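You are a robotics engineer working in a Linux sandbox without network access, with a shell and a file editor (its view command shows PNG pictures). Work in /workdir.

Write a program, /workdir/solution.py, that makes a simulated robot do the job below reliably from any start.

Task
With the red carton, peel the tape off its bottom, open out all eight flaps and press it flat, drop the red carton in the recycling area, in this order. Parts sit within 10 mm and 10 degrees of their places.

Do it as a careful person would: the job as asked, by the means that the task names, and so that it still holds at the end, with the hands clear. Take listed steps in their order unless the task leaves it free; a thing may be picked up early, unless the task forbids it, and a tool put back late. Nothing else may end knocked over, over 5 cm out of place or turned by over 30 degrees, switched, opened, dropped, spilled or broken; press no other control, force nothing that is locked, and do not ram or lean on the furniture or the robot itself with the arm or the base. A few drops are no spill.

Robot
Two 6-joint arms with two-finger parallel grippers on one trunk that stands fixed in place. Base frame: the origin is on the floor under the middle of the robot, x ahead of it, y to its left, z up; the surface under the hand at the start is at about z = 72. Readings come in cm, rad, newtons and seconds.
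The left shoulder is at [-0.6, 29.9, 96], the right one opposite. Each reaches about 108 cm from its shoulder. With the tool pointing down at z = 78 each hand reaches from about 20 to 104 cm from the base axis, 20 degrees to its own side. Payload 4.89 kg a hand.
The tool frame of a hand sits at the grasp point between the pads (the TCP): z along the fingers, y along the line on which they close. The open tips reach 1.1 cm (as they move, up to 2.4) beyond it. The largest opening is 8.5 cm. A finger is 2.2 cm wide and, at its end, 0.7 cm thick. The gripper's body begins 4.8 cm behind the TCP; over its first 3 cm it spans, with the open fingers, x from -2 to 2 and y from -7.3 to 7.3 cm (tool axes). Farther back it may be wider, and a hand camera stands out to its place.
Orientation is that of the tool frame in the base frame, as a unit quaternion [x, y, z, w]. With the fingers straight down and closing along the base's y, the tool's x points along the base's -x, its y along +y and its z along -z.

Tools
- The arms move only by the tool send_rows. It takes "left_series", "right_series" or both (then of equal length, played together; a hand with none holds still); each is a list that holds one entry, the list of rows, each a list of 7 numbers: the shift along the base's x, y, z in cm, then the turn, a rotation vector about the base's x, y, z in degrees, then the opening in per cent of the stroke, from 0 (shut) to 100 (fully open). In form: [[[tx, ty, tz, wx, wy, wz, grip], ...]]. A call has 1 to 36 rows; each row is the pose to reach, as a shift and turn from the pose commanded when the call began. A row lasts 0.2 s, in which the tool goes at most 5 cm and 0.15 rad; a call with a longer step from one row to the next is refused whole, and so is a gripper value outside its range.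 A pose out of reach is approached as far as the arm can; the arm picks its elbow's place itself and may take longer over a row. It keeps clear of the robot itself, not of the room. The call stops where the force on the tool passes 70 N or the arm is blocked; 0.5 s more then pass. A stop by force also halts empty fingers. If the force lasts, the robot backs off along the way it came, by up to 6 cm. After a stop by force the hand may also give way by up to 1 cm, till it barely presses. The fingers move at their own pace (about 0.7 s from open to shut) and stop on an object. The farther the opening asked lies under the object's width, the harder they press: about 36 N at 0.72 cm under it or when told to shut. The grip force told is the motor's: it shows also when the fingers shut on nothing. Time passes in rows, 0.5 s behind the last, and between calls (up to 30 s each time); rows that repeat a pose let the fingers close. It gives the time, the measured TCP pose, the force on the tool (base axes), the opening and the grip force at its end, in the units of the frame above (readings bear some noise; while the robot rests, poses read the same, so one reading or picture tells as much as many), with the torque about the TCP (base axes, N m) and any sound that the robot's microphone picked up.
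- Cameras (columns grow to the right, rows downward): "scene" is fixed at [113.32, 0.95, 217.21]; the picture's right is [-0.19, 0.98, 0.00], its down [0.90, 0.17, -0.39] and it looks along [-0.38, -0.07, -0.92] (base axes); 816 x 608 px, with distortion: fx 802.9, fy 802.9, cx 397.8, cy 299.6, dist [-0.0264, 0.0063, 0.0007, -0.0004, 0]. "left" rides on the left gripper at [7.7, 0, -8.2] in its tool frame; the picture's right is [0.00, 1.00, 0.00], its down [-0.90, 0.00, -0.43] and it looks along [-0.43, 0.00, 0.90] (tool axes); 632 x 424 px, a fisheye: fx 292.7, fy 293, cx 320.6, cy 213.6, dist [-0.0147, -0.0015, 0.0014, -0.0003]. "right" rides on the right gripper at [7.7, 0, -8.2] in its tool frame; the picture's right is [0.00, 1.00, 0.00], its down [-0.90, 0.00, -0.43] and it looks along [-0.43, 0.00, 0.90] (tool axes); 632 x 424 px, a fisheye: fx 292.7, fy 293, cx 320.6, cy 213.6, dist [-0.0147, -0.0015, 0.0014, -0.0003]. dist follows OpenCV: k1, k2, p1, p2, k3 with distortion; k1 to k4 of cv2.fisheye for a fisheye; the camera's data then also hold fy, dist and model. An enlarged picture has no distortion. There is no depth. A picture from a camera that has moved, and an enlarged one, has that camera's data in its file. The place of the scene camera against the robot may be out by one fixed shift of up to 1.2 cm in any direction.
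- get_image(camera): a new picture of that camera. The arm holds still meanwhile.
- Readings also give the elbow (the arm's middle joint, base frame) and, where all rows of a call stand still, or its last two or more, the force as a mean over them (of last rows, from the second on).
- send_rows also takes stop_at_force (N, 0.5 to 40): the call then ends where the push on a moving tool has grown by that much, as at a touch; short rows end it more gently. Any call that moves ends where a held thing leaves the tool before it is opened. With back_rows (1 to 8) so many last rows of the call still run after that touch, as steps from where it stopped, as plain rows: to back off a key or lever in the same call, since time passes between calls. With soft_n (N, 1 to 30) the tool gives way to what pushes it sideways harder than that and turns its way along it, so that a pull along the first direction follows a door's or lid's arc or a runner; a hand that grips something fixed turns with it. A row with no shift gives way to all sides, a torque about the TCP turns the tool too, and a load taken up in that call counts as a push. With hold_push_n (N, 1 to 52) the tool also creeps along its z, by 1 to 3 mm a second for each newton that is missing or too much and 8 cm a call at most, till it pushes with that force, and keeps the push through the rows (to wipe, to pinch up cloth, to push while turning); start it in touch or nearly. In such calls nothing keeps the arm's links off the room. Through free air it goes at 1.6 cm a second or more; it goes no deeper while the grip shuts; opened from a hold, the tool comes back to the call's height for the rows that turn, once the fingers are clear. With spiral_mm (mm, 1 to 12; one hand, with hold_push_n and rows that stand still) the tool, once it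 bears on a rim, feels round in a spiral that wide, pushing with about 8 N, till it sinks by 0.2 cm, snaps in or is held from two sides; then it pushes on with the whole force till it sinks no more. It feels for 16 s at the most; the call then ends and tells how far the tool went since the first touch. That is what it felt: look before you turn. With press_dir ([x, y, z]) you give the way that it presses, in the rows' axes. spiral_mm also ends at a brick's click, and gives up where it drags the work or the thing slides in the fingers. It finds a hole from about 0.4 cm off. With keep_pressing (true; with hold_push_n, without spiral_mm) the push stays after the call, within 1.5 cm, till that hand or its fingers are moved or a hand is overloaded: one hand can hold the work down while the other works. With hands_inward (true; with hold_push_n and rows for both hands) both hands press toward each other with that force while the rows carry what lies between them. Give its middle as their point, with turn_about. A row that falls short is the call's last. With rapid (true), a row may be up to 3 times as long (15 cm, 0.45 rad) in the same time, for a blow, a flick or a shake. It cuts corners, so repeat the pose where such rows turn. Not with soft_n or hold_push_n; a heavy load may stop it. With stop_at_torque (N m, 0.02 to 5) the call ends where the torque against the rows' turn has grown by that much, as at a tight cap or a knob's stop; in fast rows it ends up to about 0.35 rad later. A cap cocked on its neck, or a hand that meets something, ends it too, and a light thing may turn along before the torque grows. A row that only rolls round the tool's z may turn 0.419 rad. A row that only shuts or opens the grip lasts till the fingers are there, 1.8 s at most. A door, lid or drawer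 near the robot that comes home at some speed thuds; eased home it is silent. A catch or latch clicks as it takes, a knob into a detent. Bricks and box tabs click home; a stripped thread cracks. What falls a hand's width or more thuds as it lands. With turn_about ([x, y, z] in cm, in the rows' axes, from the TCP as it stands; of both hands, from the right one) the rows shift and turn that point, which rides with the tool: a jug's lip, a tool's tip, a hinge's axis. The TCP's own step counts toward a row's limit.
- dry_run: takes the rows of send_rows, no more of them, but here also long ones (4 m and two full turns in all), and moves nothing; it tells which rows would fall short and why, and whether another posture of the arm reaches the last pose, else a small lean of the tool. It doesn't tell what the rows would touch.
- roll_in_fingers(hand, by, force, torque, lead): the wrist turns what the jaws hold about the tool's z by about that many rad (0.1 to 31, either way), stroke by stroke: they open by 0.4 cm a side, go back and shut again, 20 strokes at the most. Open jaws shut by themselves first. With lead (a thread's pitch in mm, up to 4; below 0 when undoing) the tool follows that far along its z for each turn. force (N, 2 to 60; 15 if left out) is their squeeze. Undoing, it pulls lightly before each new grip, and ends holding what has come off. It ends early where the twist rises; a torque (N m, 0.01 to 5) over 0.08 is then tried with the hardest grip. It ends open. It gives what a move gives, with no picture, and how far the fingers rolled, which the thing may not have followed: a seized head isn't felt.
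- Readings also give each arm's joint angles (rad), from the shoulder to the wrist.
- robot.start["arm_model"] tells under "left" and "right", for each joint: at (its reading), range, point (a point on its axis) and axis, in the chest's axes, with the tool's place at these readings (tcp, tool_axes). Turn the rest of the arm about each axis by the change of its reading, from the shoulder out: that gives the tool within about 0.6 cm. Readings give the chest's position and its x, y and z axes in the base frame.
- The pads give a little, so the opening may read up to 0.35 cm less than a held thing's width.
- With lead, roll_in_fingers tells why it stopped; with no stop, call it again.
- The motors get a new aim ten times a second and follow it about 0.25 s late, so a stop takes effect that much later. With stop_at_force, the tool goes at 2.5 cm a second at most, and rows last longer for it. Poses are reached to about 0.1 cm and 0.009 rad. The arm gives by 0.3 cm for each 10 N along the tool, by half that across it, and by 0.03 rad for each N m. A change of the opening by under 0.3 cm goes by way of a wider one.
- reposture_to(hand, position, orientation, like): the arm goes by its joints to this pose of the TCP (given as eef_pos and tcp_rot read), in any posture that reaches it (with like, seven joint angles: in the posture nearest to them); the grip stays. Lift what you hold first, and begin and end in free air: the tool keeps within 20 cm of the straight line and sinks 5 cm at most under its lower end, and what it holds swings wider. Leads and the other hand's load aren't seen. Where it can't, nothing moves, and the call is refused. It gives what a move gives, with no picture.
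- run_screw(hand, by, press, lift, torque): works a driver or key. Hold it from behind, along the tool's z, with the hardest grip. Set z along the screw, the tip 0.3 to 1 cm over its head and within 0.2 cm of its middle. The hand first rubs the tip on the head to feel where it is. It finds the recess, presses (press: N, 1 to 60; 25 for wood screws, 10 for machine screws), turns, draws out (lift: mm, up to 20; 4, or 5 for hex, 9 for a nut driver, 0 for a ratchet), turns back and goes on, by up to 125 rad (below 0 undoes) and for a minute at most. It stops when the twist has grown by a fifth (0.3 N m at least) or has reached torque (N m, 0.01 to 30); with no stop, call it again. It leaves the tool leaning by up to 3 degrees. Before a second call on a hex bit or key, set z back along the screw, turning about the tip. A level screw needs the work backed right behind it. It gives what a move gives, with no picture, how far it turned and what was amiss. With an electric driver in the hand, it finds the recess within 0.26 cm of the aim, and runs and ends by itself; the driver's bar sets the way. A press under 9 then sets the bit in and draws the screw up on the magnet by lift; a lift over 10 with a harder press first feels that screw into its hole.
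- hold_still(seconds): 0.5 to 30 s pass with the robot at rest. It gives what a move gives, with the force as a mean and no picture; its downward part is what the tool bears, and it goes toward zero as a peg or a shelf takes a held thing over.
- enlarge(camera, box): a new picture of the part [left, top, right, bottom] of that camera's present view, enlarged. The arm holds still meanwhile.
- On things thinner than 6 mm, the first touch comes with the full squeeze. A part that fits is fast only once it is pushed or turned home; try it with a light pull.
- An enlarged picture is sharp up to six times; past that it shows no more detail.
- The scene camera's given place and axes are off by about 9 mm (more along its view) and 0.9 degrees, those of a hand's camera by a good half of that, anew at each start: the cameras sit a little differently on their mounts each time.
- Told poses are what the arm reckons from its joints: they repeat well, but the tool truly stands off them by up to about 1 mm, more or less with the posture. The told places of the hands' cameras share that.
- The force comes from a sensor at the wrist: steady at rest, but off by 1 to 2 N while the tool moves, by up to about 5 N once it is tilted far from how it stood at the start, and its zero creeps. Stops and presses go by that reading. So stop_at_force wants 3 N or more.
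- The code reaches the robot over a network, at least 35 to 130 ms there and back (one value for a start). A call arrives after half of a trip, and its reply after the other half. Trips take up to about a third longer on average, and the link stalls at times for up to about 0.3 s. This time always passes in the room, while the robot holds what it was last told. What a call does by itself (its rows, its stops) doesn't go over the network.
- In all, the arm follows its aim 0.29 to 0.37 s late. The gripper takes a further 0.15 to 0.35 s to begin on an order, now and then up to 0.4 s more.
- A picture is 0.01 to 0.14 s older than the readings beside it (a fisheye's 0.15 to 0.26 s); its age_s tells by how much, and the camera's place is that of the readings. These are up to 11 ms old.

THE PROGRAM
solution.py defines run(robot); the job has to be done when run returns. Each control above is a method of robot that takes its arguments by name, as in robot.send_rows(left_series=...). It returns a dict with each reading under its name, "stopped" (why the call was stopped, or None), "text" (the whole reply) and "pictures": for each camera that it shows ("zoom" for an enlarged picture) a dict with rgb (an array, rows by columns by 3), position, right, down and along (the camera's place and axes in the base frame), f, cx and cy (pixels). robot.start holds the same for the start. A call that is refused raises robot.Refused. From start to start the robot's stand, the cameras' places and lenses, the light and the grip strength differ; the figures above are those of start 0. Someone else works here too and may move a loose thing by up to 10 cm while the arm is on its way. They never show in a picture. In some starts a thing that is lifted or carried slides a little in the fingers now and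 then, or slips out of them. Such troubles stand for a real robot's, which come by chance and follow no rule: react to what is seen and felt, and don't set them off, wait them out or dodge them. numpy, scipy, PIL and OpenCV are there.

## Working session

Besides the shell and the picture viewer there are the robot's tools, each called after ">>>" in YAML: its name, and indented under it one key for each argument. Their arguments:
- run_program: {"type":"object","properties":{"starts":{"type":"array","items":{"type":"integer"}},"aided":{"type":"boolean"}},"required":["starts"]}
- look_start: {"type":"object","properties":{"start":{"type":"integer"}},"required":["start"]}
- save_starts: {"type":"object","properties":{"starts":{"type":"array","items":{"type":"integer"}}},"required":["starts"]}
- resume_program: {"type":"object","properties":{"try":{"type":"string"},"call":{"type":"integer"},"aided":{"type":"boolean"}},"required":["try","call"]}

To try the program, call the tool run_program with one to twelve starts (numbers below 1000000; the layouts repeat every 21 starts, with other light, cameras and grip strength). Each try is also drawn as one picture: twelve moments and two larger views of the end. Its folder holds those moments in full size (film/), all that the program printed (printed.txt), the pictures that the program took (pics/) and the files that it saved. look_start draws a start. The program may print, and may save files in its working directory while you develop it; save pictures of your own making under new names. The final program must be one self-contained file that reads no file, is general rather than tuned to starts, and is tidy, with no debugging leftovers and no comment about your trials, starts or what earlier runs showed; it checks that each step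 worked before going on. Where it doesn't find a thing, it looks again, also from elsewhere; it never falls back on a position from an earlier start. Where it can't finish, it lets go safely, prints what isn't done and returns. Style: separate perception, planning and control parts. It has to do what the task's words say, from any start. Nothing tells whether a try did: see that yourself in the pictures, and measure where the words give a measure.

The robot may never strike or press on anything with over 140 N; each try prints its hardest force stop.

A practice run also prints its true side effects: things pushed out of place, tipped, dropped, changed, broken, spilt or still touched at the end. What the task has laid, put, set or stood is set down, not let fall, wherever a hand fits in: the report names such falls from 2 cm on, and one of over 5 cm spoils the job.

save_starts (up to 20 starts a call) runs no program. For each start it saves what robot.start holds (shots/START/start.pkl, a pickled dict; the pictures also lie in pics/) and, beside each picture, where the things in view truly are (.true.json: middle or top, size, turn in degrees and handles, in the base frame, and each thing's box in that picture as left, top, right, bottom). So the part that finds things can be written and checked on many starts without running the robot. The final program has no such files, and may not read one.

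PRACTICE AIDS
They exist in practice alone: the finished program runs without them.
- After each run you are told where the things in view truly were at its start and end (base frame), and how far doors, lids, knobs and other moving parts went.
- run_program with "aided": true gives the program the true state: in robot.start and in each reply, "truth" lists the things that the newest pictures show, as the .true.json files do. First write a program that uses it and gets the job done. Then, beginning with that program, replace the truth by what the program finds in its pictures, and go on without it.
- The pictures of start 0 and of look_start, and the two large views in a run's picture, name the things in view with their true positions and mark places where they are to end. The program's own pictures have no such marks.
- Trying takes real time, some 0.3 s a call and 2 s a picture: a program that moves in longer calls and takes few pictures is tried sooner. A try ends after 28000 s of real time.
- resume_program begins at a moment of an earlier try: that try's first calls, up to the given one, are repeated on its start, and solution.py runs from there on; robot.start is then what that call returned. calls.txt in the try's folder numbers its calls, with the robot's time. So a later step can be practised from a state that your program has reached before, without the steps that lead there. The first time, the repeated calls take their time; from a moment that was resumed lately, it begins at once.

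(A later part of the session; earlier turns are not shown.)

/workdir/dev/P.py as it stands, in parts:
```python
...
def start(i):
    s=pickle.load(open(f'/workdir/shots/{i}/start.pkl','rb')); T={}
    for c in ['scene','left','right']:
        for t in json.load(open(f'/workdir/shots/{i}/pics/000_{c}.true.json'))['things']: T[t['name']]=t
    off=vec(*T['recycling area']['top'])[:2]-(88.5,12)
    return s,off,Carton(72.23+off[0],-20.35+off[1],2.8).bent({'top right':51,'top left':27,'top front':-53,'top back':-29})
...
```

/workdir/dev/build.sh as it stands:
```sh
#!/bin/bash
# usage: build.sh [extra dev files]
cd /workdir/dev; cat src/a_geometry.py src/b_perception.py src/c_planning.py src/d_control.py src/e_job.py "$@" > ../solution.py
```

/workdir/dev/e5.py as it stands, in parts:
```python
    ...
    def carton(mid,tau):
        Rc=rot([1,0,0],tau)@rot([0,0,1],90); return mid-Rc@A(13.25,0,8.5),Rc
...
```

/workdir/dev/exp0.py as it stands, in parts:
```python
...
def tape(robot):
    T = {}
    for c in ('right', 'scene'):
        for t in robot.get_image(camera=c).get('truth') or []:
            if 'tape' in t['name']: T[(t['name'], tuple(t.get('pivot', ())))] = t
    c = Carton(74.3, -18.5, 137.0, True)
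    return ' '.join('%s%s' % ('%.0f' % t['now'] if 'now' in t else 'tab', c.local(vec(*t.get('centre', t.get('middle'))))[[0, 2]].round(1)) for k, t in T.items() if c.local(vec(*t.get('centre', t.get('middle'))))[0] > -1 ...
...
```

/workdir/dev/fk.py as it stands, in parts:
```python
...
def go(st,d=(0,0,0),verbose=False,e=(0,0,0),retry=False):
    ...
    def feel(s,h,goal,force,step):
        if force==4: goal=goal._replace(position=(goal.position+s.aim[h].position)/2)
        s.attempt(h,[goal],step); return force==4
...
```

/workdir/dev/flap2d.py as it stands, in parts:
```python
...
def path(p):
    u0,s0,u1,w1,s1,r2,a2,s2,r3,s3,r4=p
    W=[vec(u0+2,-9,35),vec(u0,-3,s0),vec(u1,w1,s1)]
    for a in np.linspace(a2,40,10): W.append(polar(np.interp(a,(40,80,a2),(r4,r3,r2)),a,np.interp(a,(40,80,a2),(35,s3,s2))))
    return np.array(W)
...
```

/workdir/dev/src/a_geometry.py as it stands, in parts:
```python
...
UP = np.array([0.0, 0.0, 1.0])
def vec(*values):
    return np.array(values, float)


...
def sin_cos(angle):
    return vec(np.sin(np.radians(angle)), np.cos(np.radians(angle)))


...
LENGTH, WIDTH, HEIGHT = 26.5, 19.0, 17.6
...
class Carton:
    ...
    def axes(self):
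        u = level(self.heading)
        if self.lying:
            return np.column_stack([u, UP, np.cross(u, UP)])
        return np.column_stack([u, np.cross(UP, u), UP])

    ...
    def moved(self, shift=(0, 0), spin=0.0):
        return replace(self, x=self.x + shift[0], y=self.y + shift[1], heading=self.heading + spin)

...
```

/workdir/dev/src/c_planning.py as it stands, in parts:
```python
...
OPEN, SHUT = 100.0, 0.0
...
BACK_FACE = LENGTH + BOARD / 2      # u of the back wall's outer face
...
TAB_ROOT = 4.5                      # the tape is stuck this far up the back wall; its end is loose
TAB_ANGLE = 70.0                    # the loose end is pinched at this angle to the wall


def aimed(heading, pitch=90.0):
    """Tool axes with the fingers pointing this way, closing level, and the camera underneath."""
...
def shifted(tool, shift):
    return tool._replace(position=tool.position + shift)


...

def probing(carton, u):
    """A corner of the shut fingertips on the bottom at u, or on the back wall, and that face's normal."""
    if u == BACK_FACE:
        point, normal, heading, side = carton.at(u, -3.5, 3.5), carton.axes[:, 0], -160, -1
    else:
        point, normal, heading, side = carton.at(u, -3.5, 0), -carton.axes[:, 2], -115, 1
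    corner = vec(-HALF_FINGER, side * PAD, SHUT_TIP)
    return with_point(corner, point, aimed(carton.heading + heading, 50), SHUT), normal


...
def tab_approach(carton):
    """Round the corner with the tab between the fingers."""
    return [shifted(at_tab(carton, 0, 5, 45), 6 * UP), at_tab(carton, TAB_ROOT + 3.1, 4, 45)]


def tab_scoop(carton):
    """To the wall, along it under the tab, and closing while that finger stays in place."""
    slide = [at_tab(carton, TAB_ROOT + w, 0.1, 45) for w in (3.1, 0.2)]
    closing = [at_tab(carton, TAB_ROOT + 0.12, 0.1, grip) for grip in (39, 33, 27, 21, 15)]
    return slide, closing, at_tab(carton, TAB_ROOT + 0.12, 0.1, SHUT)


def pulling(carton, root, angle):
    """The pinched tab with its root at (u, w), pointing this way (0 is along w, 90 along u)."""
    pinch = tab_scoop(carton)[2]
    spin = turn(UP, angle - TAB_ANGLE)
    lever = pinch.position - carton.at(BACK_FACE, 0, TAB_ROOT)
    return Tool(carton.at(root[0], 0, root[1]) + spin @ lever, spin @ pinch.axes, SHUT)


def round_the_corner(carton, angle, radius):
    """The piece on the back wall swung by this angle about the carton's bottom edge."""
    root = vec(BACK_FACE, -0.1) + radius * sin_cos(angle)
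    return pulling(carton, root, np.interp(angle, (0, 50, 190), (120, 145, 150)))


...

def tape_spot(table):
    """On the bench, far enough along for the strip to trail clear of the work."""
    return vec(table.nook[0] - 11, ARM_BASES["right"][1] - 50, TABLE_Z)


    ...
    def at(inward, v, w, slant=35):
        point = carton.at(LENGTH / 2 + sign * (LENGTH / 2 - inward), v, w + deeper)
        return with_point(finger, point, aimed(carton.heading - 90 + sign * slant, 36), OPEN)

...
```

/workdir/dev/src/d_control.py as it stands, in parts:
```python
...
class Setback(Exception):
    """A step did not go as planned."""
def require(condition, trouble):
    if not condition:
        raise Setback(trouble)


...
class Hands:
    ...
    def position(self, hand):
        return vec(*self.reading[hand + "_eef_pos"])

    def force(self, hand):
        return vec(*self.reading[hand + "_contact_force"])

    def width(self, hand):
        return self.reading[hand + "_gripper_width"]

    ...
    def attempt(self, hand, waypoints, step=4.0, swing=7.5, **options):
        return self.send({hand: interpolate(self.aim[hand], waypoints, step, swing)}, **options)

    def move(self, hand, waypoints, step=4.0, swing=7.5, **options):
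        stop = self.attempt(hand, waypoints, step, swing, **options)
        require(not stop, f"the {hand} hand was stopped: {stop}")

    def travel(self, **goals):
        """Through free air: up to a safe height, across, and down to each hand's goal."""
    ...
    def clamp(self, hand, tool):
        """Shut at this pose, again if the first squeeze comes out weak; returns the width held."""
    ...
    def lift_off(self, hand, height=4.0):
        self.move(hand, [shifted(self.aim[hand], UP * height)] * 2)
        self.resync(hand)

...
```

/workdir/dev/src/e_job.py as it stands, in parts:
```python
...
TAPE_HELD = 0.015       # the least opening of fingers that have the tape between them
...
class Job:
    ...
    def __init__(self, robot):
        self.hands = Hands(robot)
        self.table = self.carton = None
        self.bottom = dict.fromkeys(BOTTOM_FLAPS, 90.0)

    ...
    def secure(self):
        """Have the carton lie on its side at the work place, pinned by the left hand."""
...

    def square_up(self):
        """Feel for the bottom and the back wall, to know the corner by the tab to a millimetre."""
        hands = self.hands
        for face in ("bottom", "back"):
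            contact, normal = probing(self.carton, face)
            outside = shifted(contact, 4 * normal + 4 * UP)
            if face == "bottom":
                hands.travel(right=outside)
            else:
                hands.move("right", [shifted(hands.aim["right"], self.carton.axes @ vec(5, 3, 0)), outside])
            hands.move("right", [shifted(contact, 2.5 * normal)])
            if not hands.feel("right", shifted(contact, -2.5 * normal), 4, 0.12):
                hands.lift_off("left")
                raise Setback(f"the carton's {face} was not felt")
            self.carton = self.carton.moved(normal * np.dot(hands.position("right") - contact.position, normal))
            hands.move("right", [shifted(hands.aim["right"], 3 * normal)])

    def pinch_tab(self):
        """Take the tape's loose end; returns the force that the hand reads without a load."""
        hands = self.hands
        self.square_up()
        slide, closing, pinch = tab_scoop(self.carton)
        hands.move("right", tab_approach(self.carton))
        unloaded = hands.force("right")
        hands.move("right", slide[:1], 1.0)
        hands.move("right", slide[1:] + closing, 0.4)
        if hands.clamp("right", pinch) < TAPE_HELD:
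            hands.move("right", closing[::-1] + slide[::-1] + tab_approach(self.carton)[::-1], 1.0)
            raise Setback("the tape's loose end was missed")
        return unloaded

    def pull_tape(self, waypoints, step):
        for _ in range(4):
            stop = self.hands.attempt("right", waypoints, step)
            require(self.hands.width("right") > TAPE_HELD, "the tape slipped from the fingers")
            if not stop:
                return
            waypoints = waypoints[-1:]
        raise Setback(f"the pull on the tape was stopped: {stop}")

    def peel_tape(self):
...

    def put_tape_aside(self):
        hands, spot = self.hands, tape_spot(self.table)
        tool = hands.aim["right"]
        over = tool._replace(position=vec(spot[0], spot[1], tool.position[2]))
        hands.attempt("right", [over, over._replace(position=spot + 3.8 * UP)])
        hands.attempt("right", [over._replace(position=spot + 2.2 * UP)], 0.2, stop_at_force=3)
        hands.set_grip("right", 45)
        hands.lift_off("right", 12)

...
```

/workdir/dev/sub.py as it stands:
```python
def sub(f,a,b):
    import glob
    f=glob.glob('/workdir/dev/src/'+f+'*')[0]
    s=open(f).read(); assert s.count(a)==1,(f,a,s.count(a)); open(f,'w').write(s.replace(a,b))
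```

```bash
cd /workdir/dev; python3 - <<'EOF'
from sub import sub
s=open('src/c_planning.py').read()
a=s.index('def round_the_corner'); b=s.index('def tape_spot')
s=s[:a]+'''def swung_root(angle, radius):
    """The tab's root, with the piece on the back wall swung by this angle about the bottom edge."""
    return vec(BACK_FACE, -0.1) + radius * sin_cos(angle)


def round_the_corner(carton, angle, radius):
    """The tab is held askew to the pull, so that a pad bears part of the load and not friction alone."""
    return pulling(carton, swung_root(angle, radius), np.interp(angle, (0, 50, 190), (120, 145, 150)))


def off_the_bottom(carton, peeled, length, tab=150):
    """This much of the tape pulled off the bottom, a little past square, held this far from there."""
    angle = np.interp(peeled, (0, 10), (190, 201))
    return pulling(carton, vec(LENGTH - peeled, -0.4) + length * sin_cos(angle), tab)


def retaking_at_corner(carton, angle):
    """From beyond the tab's end to its root, with the tab between the fingers."""
    root, tab = swung_root(angle, TAB_ROOT + 0.1), np.interp(angle, (0, 60), (85, 145))
    return [pulling(carton, root + out * sin_cos(tab), tab)._replace(grip=50.0) for out in (3.5, 0)]


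def retaking_at_bottom(carton, peeled):
    """From above onto the freed tape, near to where it is still stuck."""
    tool = off_the_bottom(carton, peeled, RETAKE_LENGTH, 190)._replace(grip=OPEN)
    return [shifted(tool, 6 * UP), tool]


'''+s[b:]
open('src/c_planning.py','w').write(s)
sub('c','''is pinched at this angle to the wall
''','''is pinched at this angle to the wall
RETAKE_LENGTH = 3.0                 # a tape that has slipped is taken again this far from the carton
PROBE_SPAN = 22.5                   # the bottom is felt at two places this far apart
''')
sub('c','''def probing(carton, u):
    """A corner of the shut fingertips on the bottom at u, or on the back wall, and that face's normal."""
    if u == BACK_FACE:
        point, normal, heading, side = carton.at(u, -3.5, 3.5), carton.axes[:, 0], -160, -1
    else:
        point, normal, heading, side = carton.at(u, -3.5, 0), -carton.axes[:, 2], -115, 1
''','''def probing(carton, end):
    """A corner of the shut fingertips on a face, and that face's normal.

    The face is the bottom at its front end (-1) or its back end (1), or the back wall (0).
    """
    if end:
        point = carton.at((LENGTH + end * PROBE_SPAN) / 2, -3.5, 0)
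        normal, heading, side = -carton.axes[:, 2], -115, 1
    else:
        point = carton.at(BACK_FACE, 5.5, 3.5)
        normal, heading, side = carton.axes[:, 0], -160, -1
''')
s=open('src/e_job.py').read()
a=s.index('    def square_up'); b=s.index('    def put_tape_aside')
s=s[:a]+'''    def square_up(self):
        """Feel for the bottom and the back wall, to know the carton's place to a millimetre or two."""
        hands = self.hands
        for end in (-1, 1, 0):
            contact, normal = probing(self.carton, end)
            outside = shifted(contact, 4 * normal + 4 * UP)
            if end == -1:
                hands.travel(right=outside)
            elif end == 0:
                hands.move("right", [shifted(hands.aim["right"], self.carton.axes @ vec(5, 5, 0)), outside])
            hands.move("right", [shifted(contact, 2.8 * normal)])
            if not hands.feel("right", shifted(contact, -2.8 * normal), 4, 0.12):
                hands.lift_off("left")
                raise Setback("the carton was not felt where it was seen")
            gap = np.dot(hands.position("right") - contact.position, normal)
            self.carton = self.carton.moved(normal * gap / (1 + abs(end)), np.degrees(end * gap / PROBE_SPAN))
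            hands.move("right", [shifted(hands.aim["right"], 3 * normal)])

    def pinch_tab(self):
        hands = self.hands
        slide, closing, pinch = tab_scoop(self.carton)
        hands.move("right", tab_approach(self.carton))
        self.unloaded = hands.force("right")
        hands.move("right", slide[:1], 1.0)
        hands.move("right", slide[1:] + closing, 0.4)
        if hands.clamp("right", pinch) < TAPE_HELD:
            hands.move("right", closing[::-1] + slide[::-1] + tab_approach(self.carton)[::-1], 1.0)
            raise Setback("the tape's loose end was missed")

    def tape_pull(self):
        """The force of the hand on the tape, along the carton's u and w."""
        return ((self.unloaded - self.hands.force("right")) @ self.carton.axes)[[0, 2]]

    def pull_tape(self, goal, step):
        """Returns whether the fingers still have the tape."""
        for _ in range(4):
            stop = self.hands.attempt("right", [goal] * 2, step)
            held = self.hands.width("right") > TAPE_HELD
            if not (stop and held):
                return held
        raise Setback(f"the pull on the tape was stopped: {stop}")

    def retake_tape(self, start, goal):
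        """Pinch the tape again after a slip; returns whether the fingers have it."""
        hands = self.hands
        hands.move("right", [hands.aim["right"]._replace(grip=start.grip), start], 2.0)
        hands.feel("right", goal, 5, 0.3)
        return hands.clamp("right", hands.aim["right"]) > TAPE_HELD

    def peel_corner(self):
        angle, radius = 0, TAB_ROOT + 0.1
        for _ in range(45):
            if self.pull_tape(round_the_corner(self.carton, angle, radius), 0.5):
                # Keep the tape just taut, whatever its true length to the corner.
                across, along = (self.tape_pull() @ sin_cos(angle + side) for side in (90, 0))
                wanted = 6 if angle < 20 else np.clip(across / 2, 2, 6)
                radius += np.clip((wanted - along) / 45, -0.2, 0.2)
                angle += 5 if angle < 20 else 10
            else:
                angle, radius = max(angle - 40, 0), TAB_ROOT + 0.1
                require(self.retake_tape(*retaking_at_corner(self.carton, angle)), "the tape slipped away")
            if angle > 190:
                return
        raise Setback("the tape keeps slipping from the fingers")

    def peel_bottom(self):
        peeled, length = 0.0, TAB_ROOT
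        for _ in range(25):
            peeled, length = peeled + 3, length + 3
            if self.pull_tape(off_the_bottom(self.carton, peeled, length), 0.6):
                if peeled > LENGTH + 2 and np.linalg.norm(self.tape_pull()) < 5:
                    return self.put_tape_aside()
                require(peeled < LENGTH + 8, "the tape did not come off")
            else:
                peeled, length = np.clip(peeled - 4, 0, LENGTH - 4), RETAKE_LENGTH
                if not self.retake_tape(*retaking_at_bottom(self.carton, peeled)):
                    return require(peeled == LENGTH - 4, "the tape slipped away")
        raise Setback("the tape keeps slipping from the fingers")

    def peel_tape(self):
        self.secure()
        self.square_up()
        self.pinch_tab()
        self.peel_corner()
        self.peel_bottom()

'''+s[b:]
open('src/e_job.py','w').write(s)
sub('e','self.table = self.carton = None','self.table = self.carton = self.unloaded = None')
EOF
python3 - <<'EOF' 2>&1 | cut -c1-170 | head -70
import sys; sys.path.insert(0,'/workdir/dev')
import fk
for st in (0,1,2):
    print('START',st); fk.go(st)
EOF
```

```text
START 0
     call 130 reposture [  19.   17.   81.  -41.  -70. -111.] err0.000
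     call 140 reposture [24.  4. 92. 96. 90. 24.] err0.000
The red carton lies flat in the recycling area.
time 319 calls 148
START 1
     call 130 reposture [   7.    4.   97.  -42.  -62. -122.] err0.000
     call 140 reposture [ 12.  -4. 100.  96.  90.  12.] err0.000
The red carton lies flat in the recycling area.
time 319 calls 148
START 2
     call 130 reposture [  17.   23.   73.  -44.  -69. -113.] err0.000
     call 140 reposture [24.  4. 92. 96. 90. 24.] err0.000
The red carton lies flat in the recycling area.
time 319 calls 148
```

```bash
cd /workdir/dev; ./build.sh aid.py; wc -l src/*.py /workdir/solution.py; cat src/a_geometry.py src/b_perception.py
```

```text
   159 src/a_geometry.py
   267 src/b_perception.py
   348 src/c_planning.py
   152 src/d_control.py
   354 src/e_job.py
  1408 /workdir/solution.py
  2688 total
"""Untape, open, flatten and put away the red carton.

Lengths are in cm and angles in degrees. The file has five parts: geometry,
perception, planning, control, and the job that ties them together.
"""
from collections import namedtuple
from dataclasses import dataclass, field, replace

import cv2
import numpy as np
from scipy.spatial.transform import Rotation

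# ============================================================== geometry

TABLE_Z = 72.0
UP = np.array([0.0, 0.0, 1.0])


def vec(*values):
    return np.array(values, float)


def unit(v):
    return np.asarray(v, float) / np.linalg.norm(v)


def sin_cos(angle):
    return vec(np.sin(np.radians(angle)), np.cos(np.radians(angle)))


def level(heading):
    """The level unit vector with this heading."""
    s, c = sin_cos(heading)
    return vec(c, s, 0)


def heading_of(v):
    return float(np.degrees(np.arctan2(v[1], v[0])))


def wrap(angle):
    return (angle + 180) % 360 - 180


def turn(axis, angle):
    return Rotation.from_rotvec(unit(axis) * np.radians(angle)).as_matrix()


def frame(z, x):
    """Axes (as columns) with the given z, and x as near as can be to the given one."""
    z = unit(z)
    x = unit(x - np.dot(x, z) * z)
    return np.column_stack([x, np.cross(z, x), z])


# The carton's own axes: u runs from its front wall to its back wall, v from its
# right wall to its left wall and w from its bottom to its top.
LENGTH, WIDTH, HEIGHT = 26.5, 19.0, 17.6
BOARD = 0.3
SIDE = WIDTH / 2 + BOARD / 2
FLAP = 9.5
FLAT_SHEAR = 88.5
FLAT_LENGTH = LENGTH + WIDTH

WALLS = ("front", "right", "back", "left")
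TOP_FLAPS = tuple("top " + wall for wall in WALLS)
BOTTOM_FLAPS = tuple("bottom " + wall for wall in WALLS)
# A flap is shut at 90, in line with its wall at 0 and bent outward below 0.
SHUT_CARTON = {**dict.fromkeys(TOP_FLAPS, 0.0), **dict.fromkeys(BOTTOM_FLAPS, 90.0)}


@dataclass(frozen=True)
class Carton:
    """The carton on the table: upright, or lying on its right wall.

    x, y is the middle of its footprint and heading is that of its u axis.
    """
    x: float
    y: float
    heading: float
    lying: bool = False
    shear: float = 0.0
    flaps: dict = field(default_factory=lambda: dict(SHUT_CARTON))
    floor: float = TABLE_Z

    @property
    def middle(self):
        return vec(self.x, self.y, self.floor)

    @property
    def axes(self):
        u = level(self.heading)
        if self.lying:
            return np.column_stack([u, UP, np.cross(u, UP)])
        return np.column_stack([u, np.cross(UP, u), UP])

    @property
    def origin(self):
        if not self.lying:
            return self.middle - self.axes @ vec(LENGTH / 2, 0, 0)
        length = LENGTH + WIDTH * sin_cos(self.shear)[0]
        return self.middle - self.axes @ vec(length / 2, -SIDE - BOARD / 2, HEIGHT / 2)

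    def at(self, u, v, w):
        return self.origin + self.axes @ vec(u, v, w)

    def local(self, point):
        return (point - self.origin) @ self.axes

    def moved(self, shift=(0, 0), spin=0.0):
        return replace(self, x=self.x + shift[0], y=self.y + shift[1], heading=self.heading + spin)

    def bent(self, flaps):
        return replace(self, flaps={**self.flaps, **flaps})

    def wall_lines(self):
        """Each wall's two ends in the u, v plane, in anticlockwise order."""
        right_front, right_back = vec(0, -SIDE), vec(LENGTH, -SIDE)
        across = 2 * SIDE * sin_cos(self.shear)
        corners = (right_front + across, right_front, right_back, right_back + across)
        return {wall: (corners[i], corners[(i + 1) % 4]) for i, wall in enumerate(WALLS)}

    def patch(self, name, along=(0.0, 1.0), out=(0.0, 1.0)):
        """A rectangle of a wall or flap, given in fractions of it, in the carton's axes.

        Its corners run anticlockwise when it is seen from its printed side.
        """
        end, _, wall = name.rpartition(" ")
        first, last = (vec(*point, 0) for point in self.wall_lines()[wall])
        if end:
            s, c = sin_cos(self.flaps[name])
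            sign = 1 if end == "top" else -1
            reach = FLAP * (s * np.cross(UP, unit(last - first)) + sign * c * UP)
            base = UP * (HEIGHT / 2 + sign * (HEIGHT / 2 - BOARD))
        else:
            sign, reach, base = 1, UP * (HEIGHT - 2 * BOARD), UP * BOARD
        corners = [(along[0], out[0]), (along[1], out[0]), (along[1], out[1]), (along[0], out[1])]
        return np.array([first + a * (last - first) + base + b * reach for a, b in corners[::sign]])


@dataclass(frozen=True)
class Table:
    """The grey table, known by its near left corner, and the bench in front of its right part."""
    corner: np.ndarray

    @property
    def nook(self):
        """Where the bench's end meets the table; to the left of it the floor is open."""
        return self.corner + vec(0.5, -46.5, 0)

    @property
    def recycling_area(self):
        """The middle of the table's free end, under the sign."""
        return self.corner + vec(29, -27.5, 0)

    def bears(self, point, margin=2.0):
        on_table = point[0] > self.corner[0] + margin and point[1] < self.corner[1] - margin
        on_bench = point[0] > self.nook[0] - 20 + margin and point[1] < self.nook[1] - margin
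        return on_table or on_bench


# ============================================================ perception

# The red print, as rectangles of the panels: name, along, out.
RED_PRINT = (
    ("left", (0.0, 1.0), (0.15, 0.46)),
    ("right", (0.0, 1.0), (0.15, 0.46)),
    ("top left", (0.0, 1.0), (0.06, 0.74)),
    ("top right", (0.65, 1.0), (0.06, 0.5)),
    ("front", (0.02, 0.33), (0.06, 0.98)),
    ("front", (0.67, 0.98), (0.06, 0.98)),
    ("back", (0.02, 0.98), (0.06, 0.98)),
)
# Colours are judged by their warmth, log(red / blue), and redness, log(red / green),
# both counted from those of the grey table top.
CARD_WARMTH = 0.50
PRINT_REDNESS = 0.62
TABLE_WARMTH = 0.13
WORK_ZONE = (vec(30, -60), vec(115, 55))


def project(picture, points):
    """Pixels of points in the base frame; points out of view land outside the picture."""
    offset = points - picture["position"]
    x, y, z = (offset @ picture[axis] for axis in ("right", "down", "along"))
    k = picture["dist"]
    if picture["model"] == "fisheye":
        r = np.hypot(x, y) + 1e-9
        t = np.arctan2(r, z)
        scale = t * (1 + k[0] * t**2 + k[1] * t**4 + k[2] * t**6 + k[3] * t**8) / r
        a, b, seen = x * scale, y * scale, t < 1.0
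    else:
        a, b = x / np.maximum(z, 1e-3), y / np.maximum(z, 1e-3)
        r = a * a + b * b
        scale, seen = 1 + k[0] * r + k[1] * r**2 + k[4] * r**3, r < 1.0
        a, b = (a * scale + 2 * k[2] * a * b + k[3] * (r + 2 * a * a),
                b * scale + k[2] * (r + 2 * b * b) + 2 * k[3] * a * b)
    pixels = np.stack([picture["f"] * a + picture["cx"], picture["fy"] * b + picture["cy"]], -1)
    return np.where(seen[..., None], pixels, -10).astype(np.float32)


def arm_spheres(reading, hand):
    """Spheres (centre, radius) that cover an arm, to keep it out of the pictures."""
    tcp = vec(*reading[hand + "_eef_pos"])
    x, y, z = Rotation.from_quat(reading[hand + "_tcp_rot"]).as_matrix().T
    half = reading[hand + "_gripper_width"] / 2
    tip = 2.4 - 1.3 * half / 4.25
    wrist, elbow = tcp - 26 * z, vec(*reading[hand + "_elbow"])
    links = [(tcp - 10 * z, tcp - 20 * z, 5.0), (wrist, wrist, 8.0), (wrist - 6 * z, elbow, 12.0)]
    for side in (y, -y):
        knuckle = tcp + (tip - 4.8) * z + (half + 1.7) * side
        links += [(tcp + (tip - 0.6) * z + (half + 0.4) * side, knuckle - side, 1.5),
                  (knuckle, tcp - 8 * z + 5.5 * side, 2.1),
                  (knuckle - side, tcp - 7 * z + side, 2.2)]
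    return [(a + t * (b - a), radius) for a, b, radius in links for t in np.linspace(0, 1, 9)]


class Photo:
    """A picture, read as colour measures along any lines of sight."""

    def __init__(self, picture, reading, known_grey=None):
        self.picture = {key: np.array(value) if isinstance(value, list) else value
                        for key, value in picture.items()}
        self.position = self.picture["position"]
        self.spheres = arm_spheres(reading, "left") + arm_spheres(reading, "right")
        self.spheres = [(c - self.position, r) for c, r in self.spheres]
        self.image = cv2.GaussianBlur(picture["rgb"].astype(np.float32), (0, 0), 0.8)
        self.grey = np.zeros(2)
        greys = [grey for grey in (self.table_grey(), known_grey) if grey is not None]
        # Whatever hides the table is warmer than it, so the coolest reading is the true one.
        self.grey = min(greys, key=lambda grey: grey[0], default=self.grey)

    def table_grey(self):
        warmth, redness, seen = self.sample(plane_grid((62, 108), (-45, 35), 1.0))
        if seen.sum() < 300:
            return None
        table = seen & (warmth <= np.median(warmth[seen]))
        return vec(np.median(warmth[table]), np.median(redness[table]))

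    def sample(self, points):
        """Warmth, redness and whether the view is clear, toward a grid of points."""
        pixels = project(self.picture, points)
        rgb = cv2.remap(self.image, pixels, None, cv2.INTER_LINEAR, borderValue=(-1e4,) * 3)
        seen = rgb.max(axis=-1) > 8
        rays = (points - self.position).astype(np.float32)
        rays /= np.linalg.norm(rays, axis=-1, keepdims=True)
        for centre, radius in self.spheres:
            if centre @ centre > 1.5 * radius**2:
                seen &= rays @ centre.astype(np.float32) < np.sqrt(centre @ centre - radius**2)
        red, green, blue = np.moveaxis(np.log(np.maximum(rgb, 0) + 1), -1, 0)
        return red - blue - self.grey[0], red - green - self.grey[1], seen


def plane_grid(xs, ys, step, z=TABLE_Z):
    x, y = np.meshgrid(np.arange(*xs, step), np.arange(*ys, step), indexing="ij")
    return np.stack([x, y, np.full(x.shape, z)], -1)


class View:
    """The part of a photo around a target, redrawn as by a pinhole camera aimed at it."""

    def __init__(self, photo, target, size=360, radius=42.0):
        self.position = photo.position
        self.axes = frame(target - self.position, photo.picture["right"])
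        self.size = size
        self.focal = size / 2 / min(radius / np.linalg.norm(target - self.position), 1.3)
        a, b = np.meshgrid(*[(np.arange(size) - size / 2) / self.focal] * 2)
        rays = np.stack([a, b, np.ones_like(a)], -1) @ self.axes.T
        warmth, redness, seen = photo.sample(self.position + rays)
        self.card = (np.clip((warmth - CARD_WARMTH) / 0.08, -1, 1) * seen).astype(np.float32)
        self.red = (np.clip((redness - PRINT_REDNESS) / 0.2 + 0.5, 0, 1) * seen).astype(np.float32)

    def draw(self, quads):
        """The mask that these quadrilaterals of the base frame cover."""
        local = (quads - self.position) @ self.axes
        pixels = local[..., :2] / np.maximum(local[..., 2:], 2.0) * self.focal + self.size / 2
        mask = np.zeros((self.size, self.size), np.uint8)
        for quad in np.round(pixels * 16).astype(np.int32):
            cv2.fillConvexPoly(mask, quad, 1, shift=4)
        return mask

    def masks(self, panels, prints):
        normals = np.cross(prints[:, 1] - prints[:, 0], prints[:, 3] - prints[:, 0])
        facing = np.sum(normals * (self.position - prints[:, 0]), axis=1) > 0
        return self.draw(panels), self.draw(prints[facing])


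def masked_sum(values, mask):
    return cv2.mean(values, mask)[0] * cv2.countNonZero(mask)


def outline(carton):
    """The carton's twelve panels and its red print, in its own axes."""
    panels = [carton.patch(name) for name in WALLS + TOP_FLAPS + BOTTOM_FLAPS]
    return np.array(panels), np.array([carton.patch(*zone) for zone in RED_PRINT])


def placed(carton, shape):
    return [quads @ carton.axes.T + carton.origin for quads in shape]


def match(views, carton, shape=None):
    """How much card the carton's outline covers, and how much red its print."""
    quads = placed(carton, shape or outline(carton))
    total = 0.0
    for view in views:
        card, red = view.masks(*quads)
        total += masked_sum(view.card, card) + 2 * masked_sum(view.red, red)
    return total


def agreement(views, carton):
    """From 0 to 1: how well the carton explains the card and the red in and near its outline."""
    quads = placed(carton, outline(carton))
    hit, missed, red_hit, red_near = np.zeros(4)
    for view in views:
        card, red = view.masks(*quads)
        near = cv2.dilate(card, np.ones((view.size // 14,) * 2, np.uint8))
        hit += masked_sum(np.maximum(view.card, 0), card)
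        missed += masked_sum(np.maximum(-view.card, 0), card)
        missed += masked_sum(np.maximum(view.card, 0), near - card)
        red_hit += masked_sum(view.red, red)
        red_near += masked_sum(view.red, near)
    return hit / (hit + missed + 1) * min(1.0, red_hit / (0.65 * red_near + 30))


def fit_place(views, carton, steps):
    """Shift and turn the carton, in ever finer steps, till it matches best."""
    shape = outline(carton)
    best = match(views, carton, shape)
    for step in steps:
        for _ in range(12):
            start = best
            for move in np.vstack([np.diag([1, 1, 3]), -np.diag([1, 1, 3])]) * step:
                trial = carton.moved(move[:2], move[2])
                score = match(views, trial, shape)
                if score > best:
                    carton, best = trial, score
            if best == start:
                break
    return carton


def fit_flaps(views, carton, names, changes):
    """Bend each named flap by whichever of these angles matches best, the least if in doubt."""
    for name in names:
        angles = carton.flaps[name] + vec(*changes)
        trials = [carton.bent({name: angle}) for angle in angles if -100 <= angle <= 125]
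        carton = max(trials, key=lambda trial: match(views, trial)
                     - 0.3 * abs(trial.flaps[name] - carton.flaps[name]))
    return carton


def fit_carton(views, carton, flaps):
    """Refine a guess of the carton's place and of the named flaps."""
    for steps, spread in (((3, 1.5), 90), ((1.5, 0.7), 30), ((0.6, 0.3), 12)):
        carton = fit_place(views, carton, steps)
        carton = fit_flaps(views, carton, flaps, np.linspace(-spread, spread, 9))
    return fit_place(views, carton, (0.3, 0.12))


def red_spot(photos, height):
    """The middle of the red that shows in the work zone, taken to be at this height."""
    grid = plane_grid(*zip(*WORK_ZONE), 0.5, TABLE_Z + height)
    for photo in photos:
        _, redness, seen = photo.sample(grid)
        red = seen & (redness > PRINT_REDNESS + 0.15)
        crowd = cv2.blur(red.astype(np.float32), (60, 60))
        peak = grid[np.unravel_index(crowd.argmax(), crowd.shape)]
        red &= np.linalg.norm(grid - peak, axis=-1) < 28
        if red.sum() > 60:
            return grid[red].mean(axis=0)
    return None


def search_carton(photos, shapes, flaps):
    """Find the carton anywhere in the work zone, in one of the given shapes."""
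    found = []
    for shape in shapes:
        spot = red_spot(photos, 1.0 if shape.shear else 14.0)
        if spot is None:
            continue
        rough = [View(photo, spot, size=110, radius=50.0) for photo in photos]
        guesses = [fit_place(rough, replace(shape, x=spot[0], y=spot[1], heading=heading), (4, 2))
                   for heading in range(0, 360, 30)]
        guesses.sort(key=lambda guess: -match(rough, guess))
        best = max((fit_carton(rough, guess, flaps) for guess in guesses[:3]),
                   key=lambda guess: match(rough, guess))
        found.append(track_carton(photos, best, flaps))
    return max(found, key=lambda pair: pair[1], default=(None, 0.0))


def track_carton(photos, guess, flaps):
    """The carton near where it is expected, and how well the pictures agree with it."""
    target = guess.middle + UP * (0.0 if guess.shear else 10.0)
    views = [View(photo, target) for photo in photos]
    carton = fit_carton(views, guess, flaps)
    return replace(carton, heading=carton.heading % 360), agreement(views, carton)


def flap_openness(photo, carton, name):
    """From -1 to 1: whether the picture shows this bottom flap shut or open."""
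    view = View(photo, carton.at(LENGTH / 2, 0, 0), radius=30.0)
    carton = fit_flaps([view], carton.bent({name: 0.0}), ("top right", "top left"), range(-90, 91, 15))
    opened, shut = (view.draw(placed(trial, outline(trial))[0]).astype(np.float32)
                    for trial in (carton, carton.bent({name: 90.0})))
    evidence = (opened - shut) * view.card
    return evidence.sum() / (np.abs(evidence).sum() + 50)


def find_table(photo):
    """The table, from its near and its left edge against the floor; None if they don't show."""
    step, inward, along = 0.25, 16, 100
    grid = plane_grid((40, 115), (-15, 65), step)
    warmth, _, seen = photo.sample(grid)
    grey = np.clip((TABLE_WARMTH - warmth) / 0.06, -1, 1) * (seen & (warmth < CARD_WARMTH))
    # Two strips inside the corner should be grey, and the two beside them should not.
    near, left = np.zeros((2, along + inward, along + inward), np.float32)
    near[:inward, :along], near[inward:2 * inward, :along] = -1, 1
    left[inward:, along:], left[inward:, along - inward:along] = -1, 1
    scores = [cv2.matchTemplate(grey.astype(np.float32), strips, cv2.TM_CCORR) / np.abs(strips).sum()
              for strips in (near, left)]
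    best = np.unravel_index(np.argmax(sum(scores)), scores[0].shape)
    if min(score[best] for score in scores) < 0.35:
        return None
    return Table(grid[best[0] + inward, best[1] + along] - vec(step, step, 0) / 2)
```

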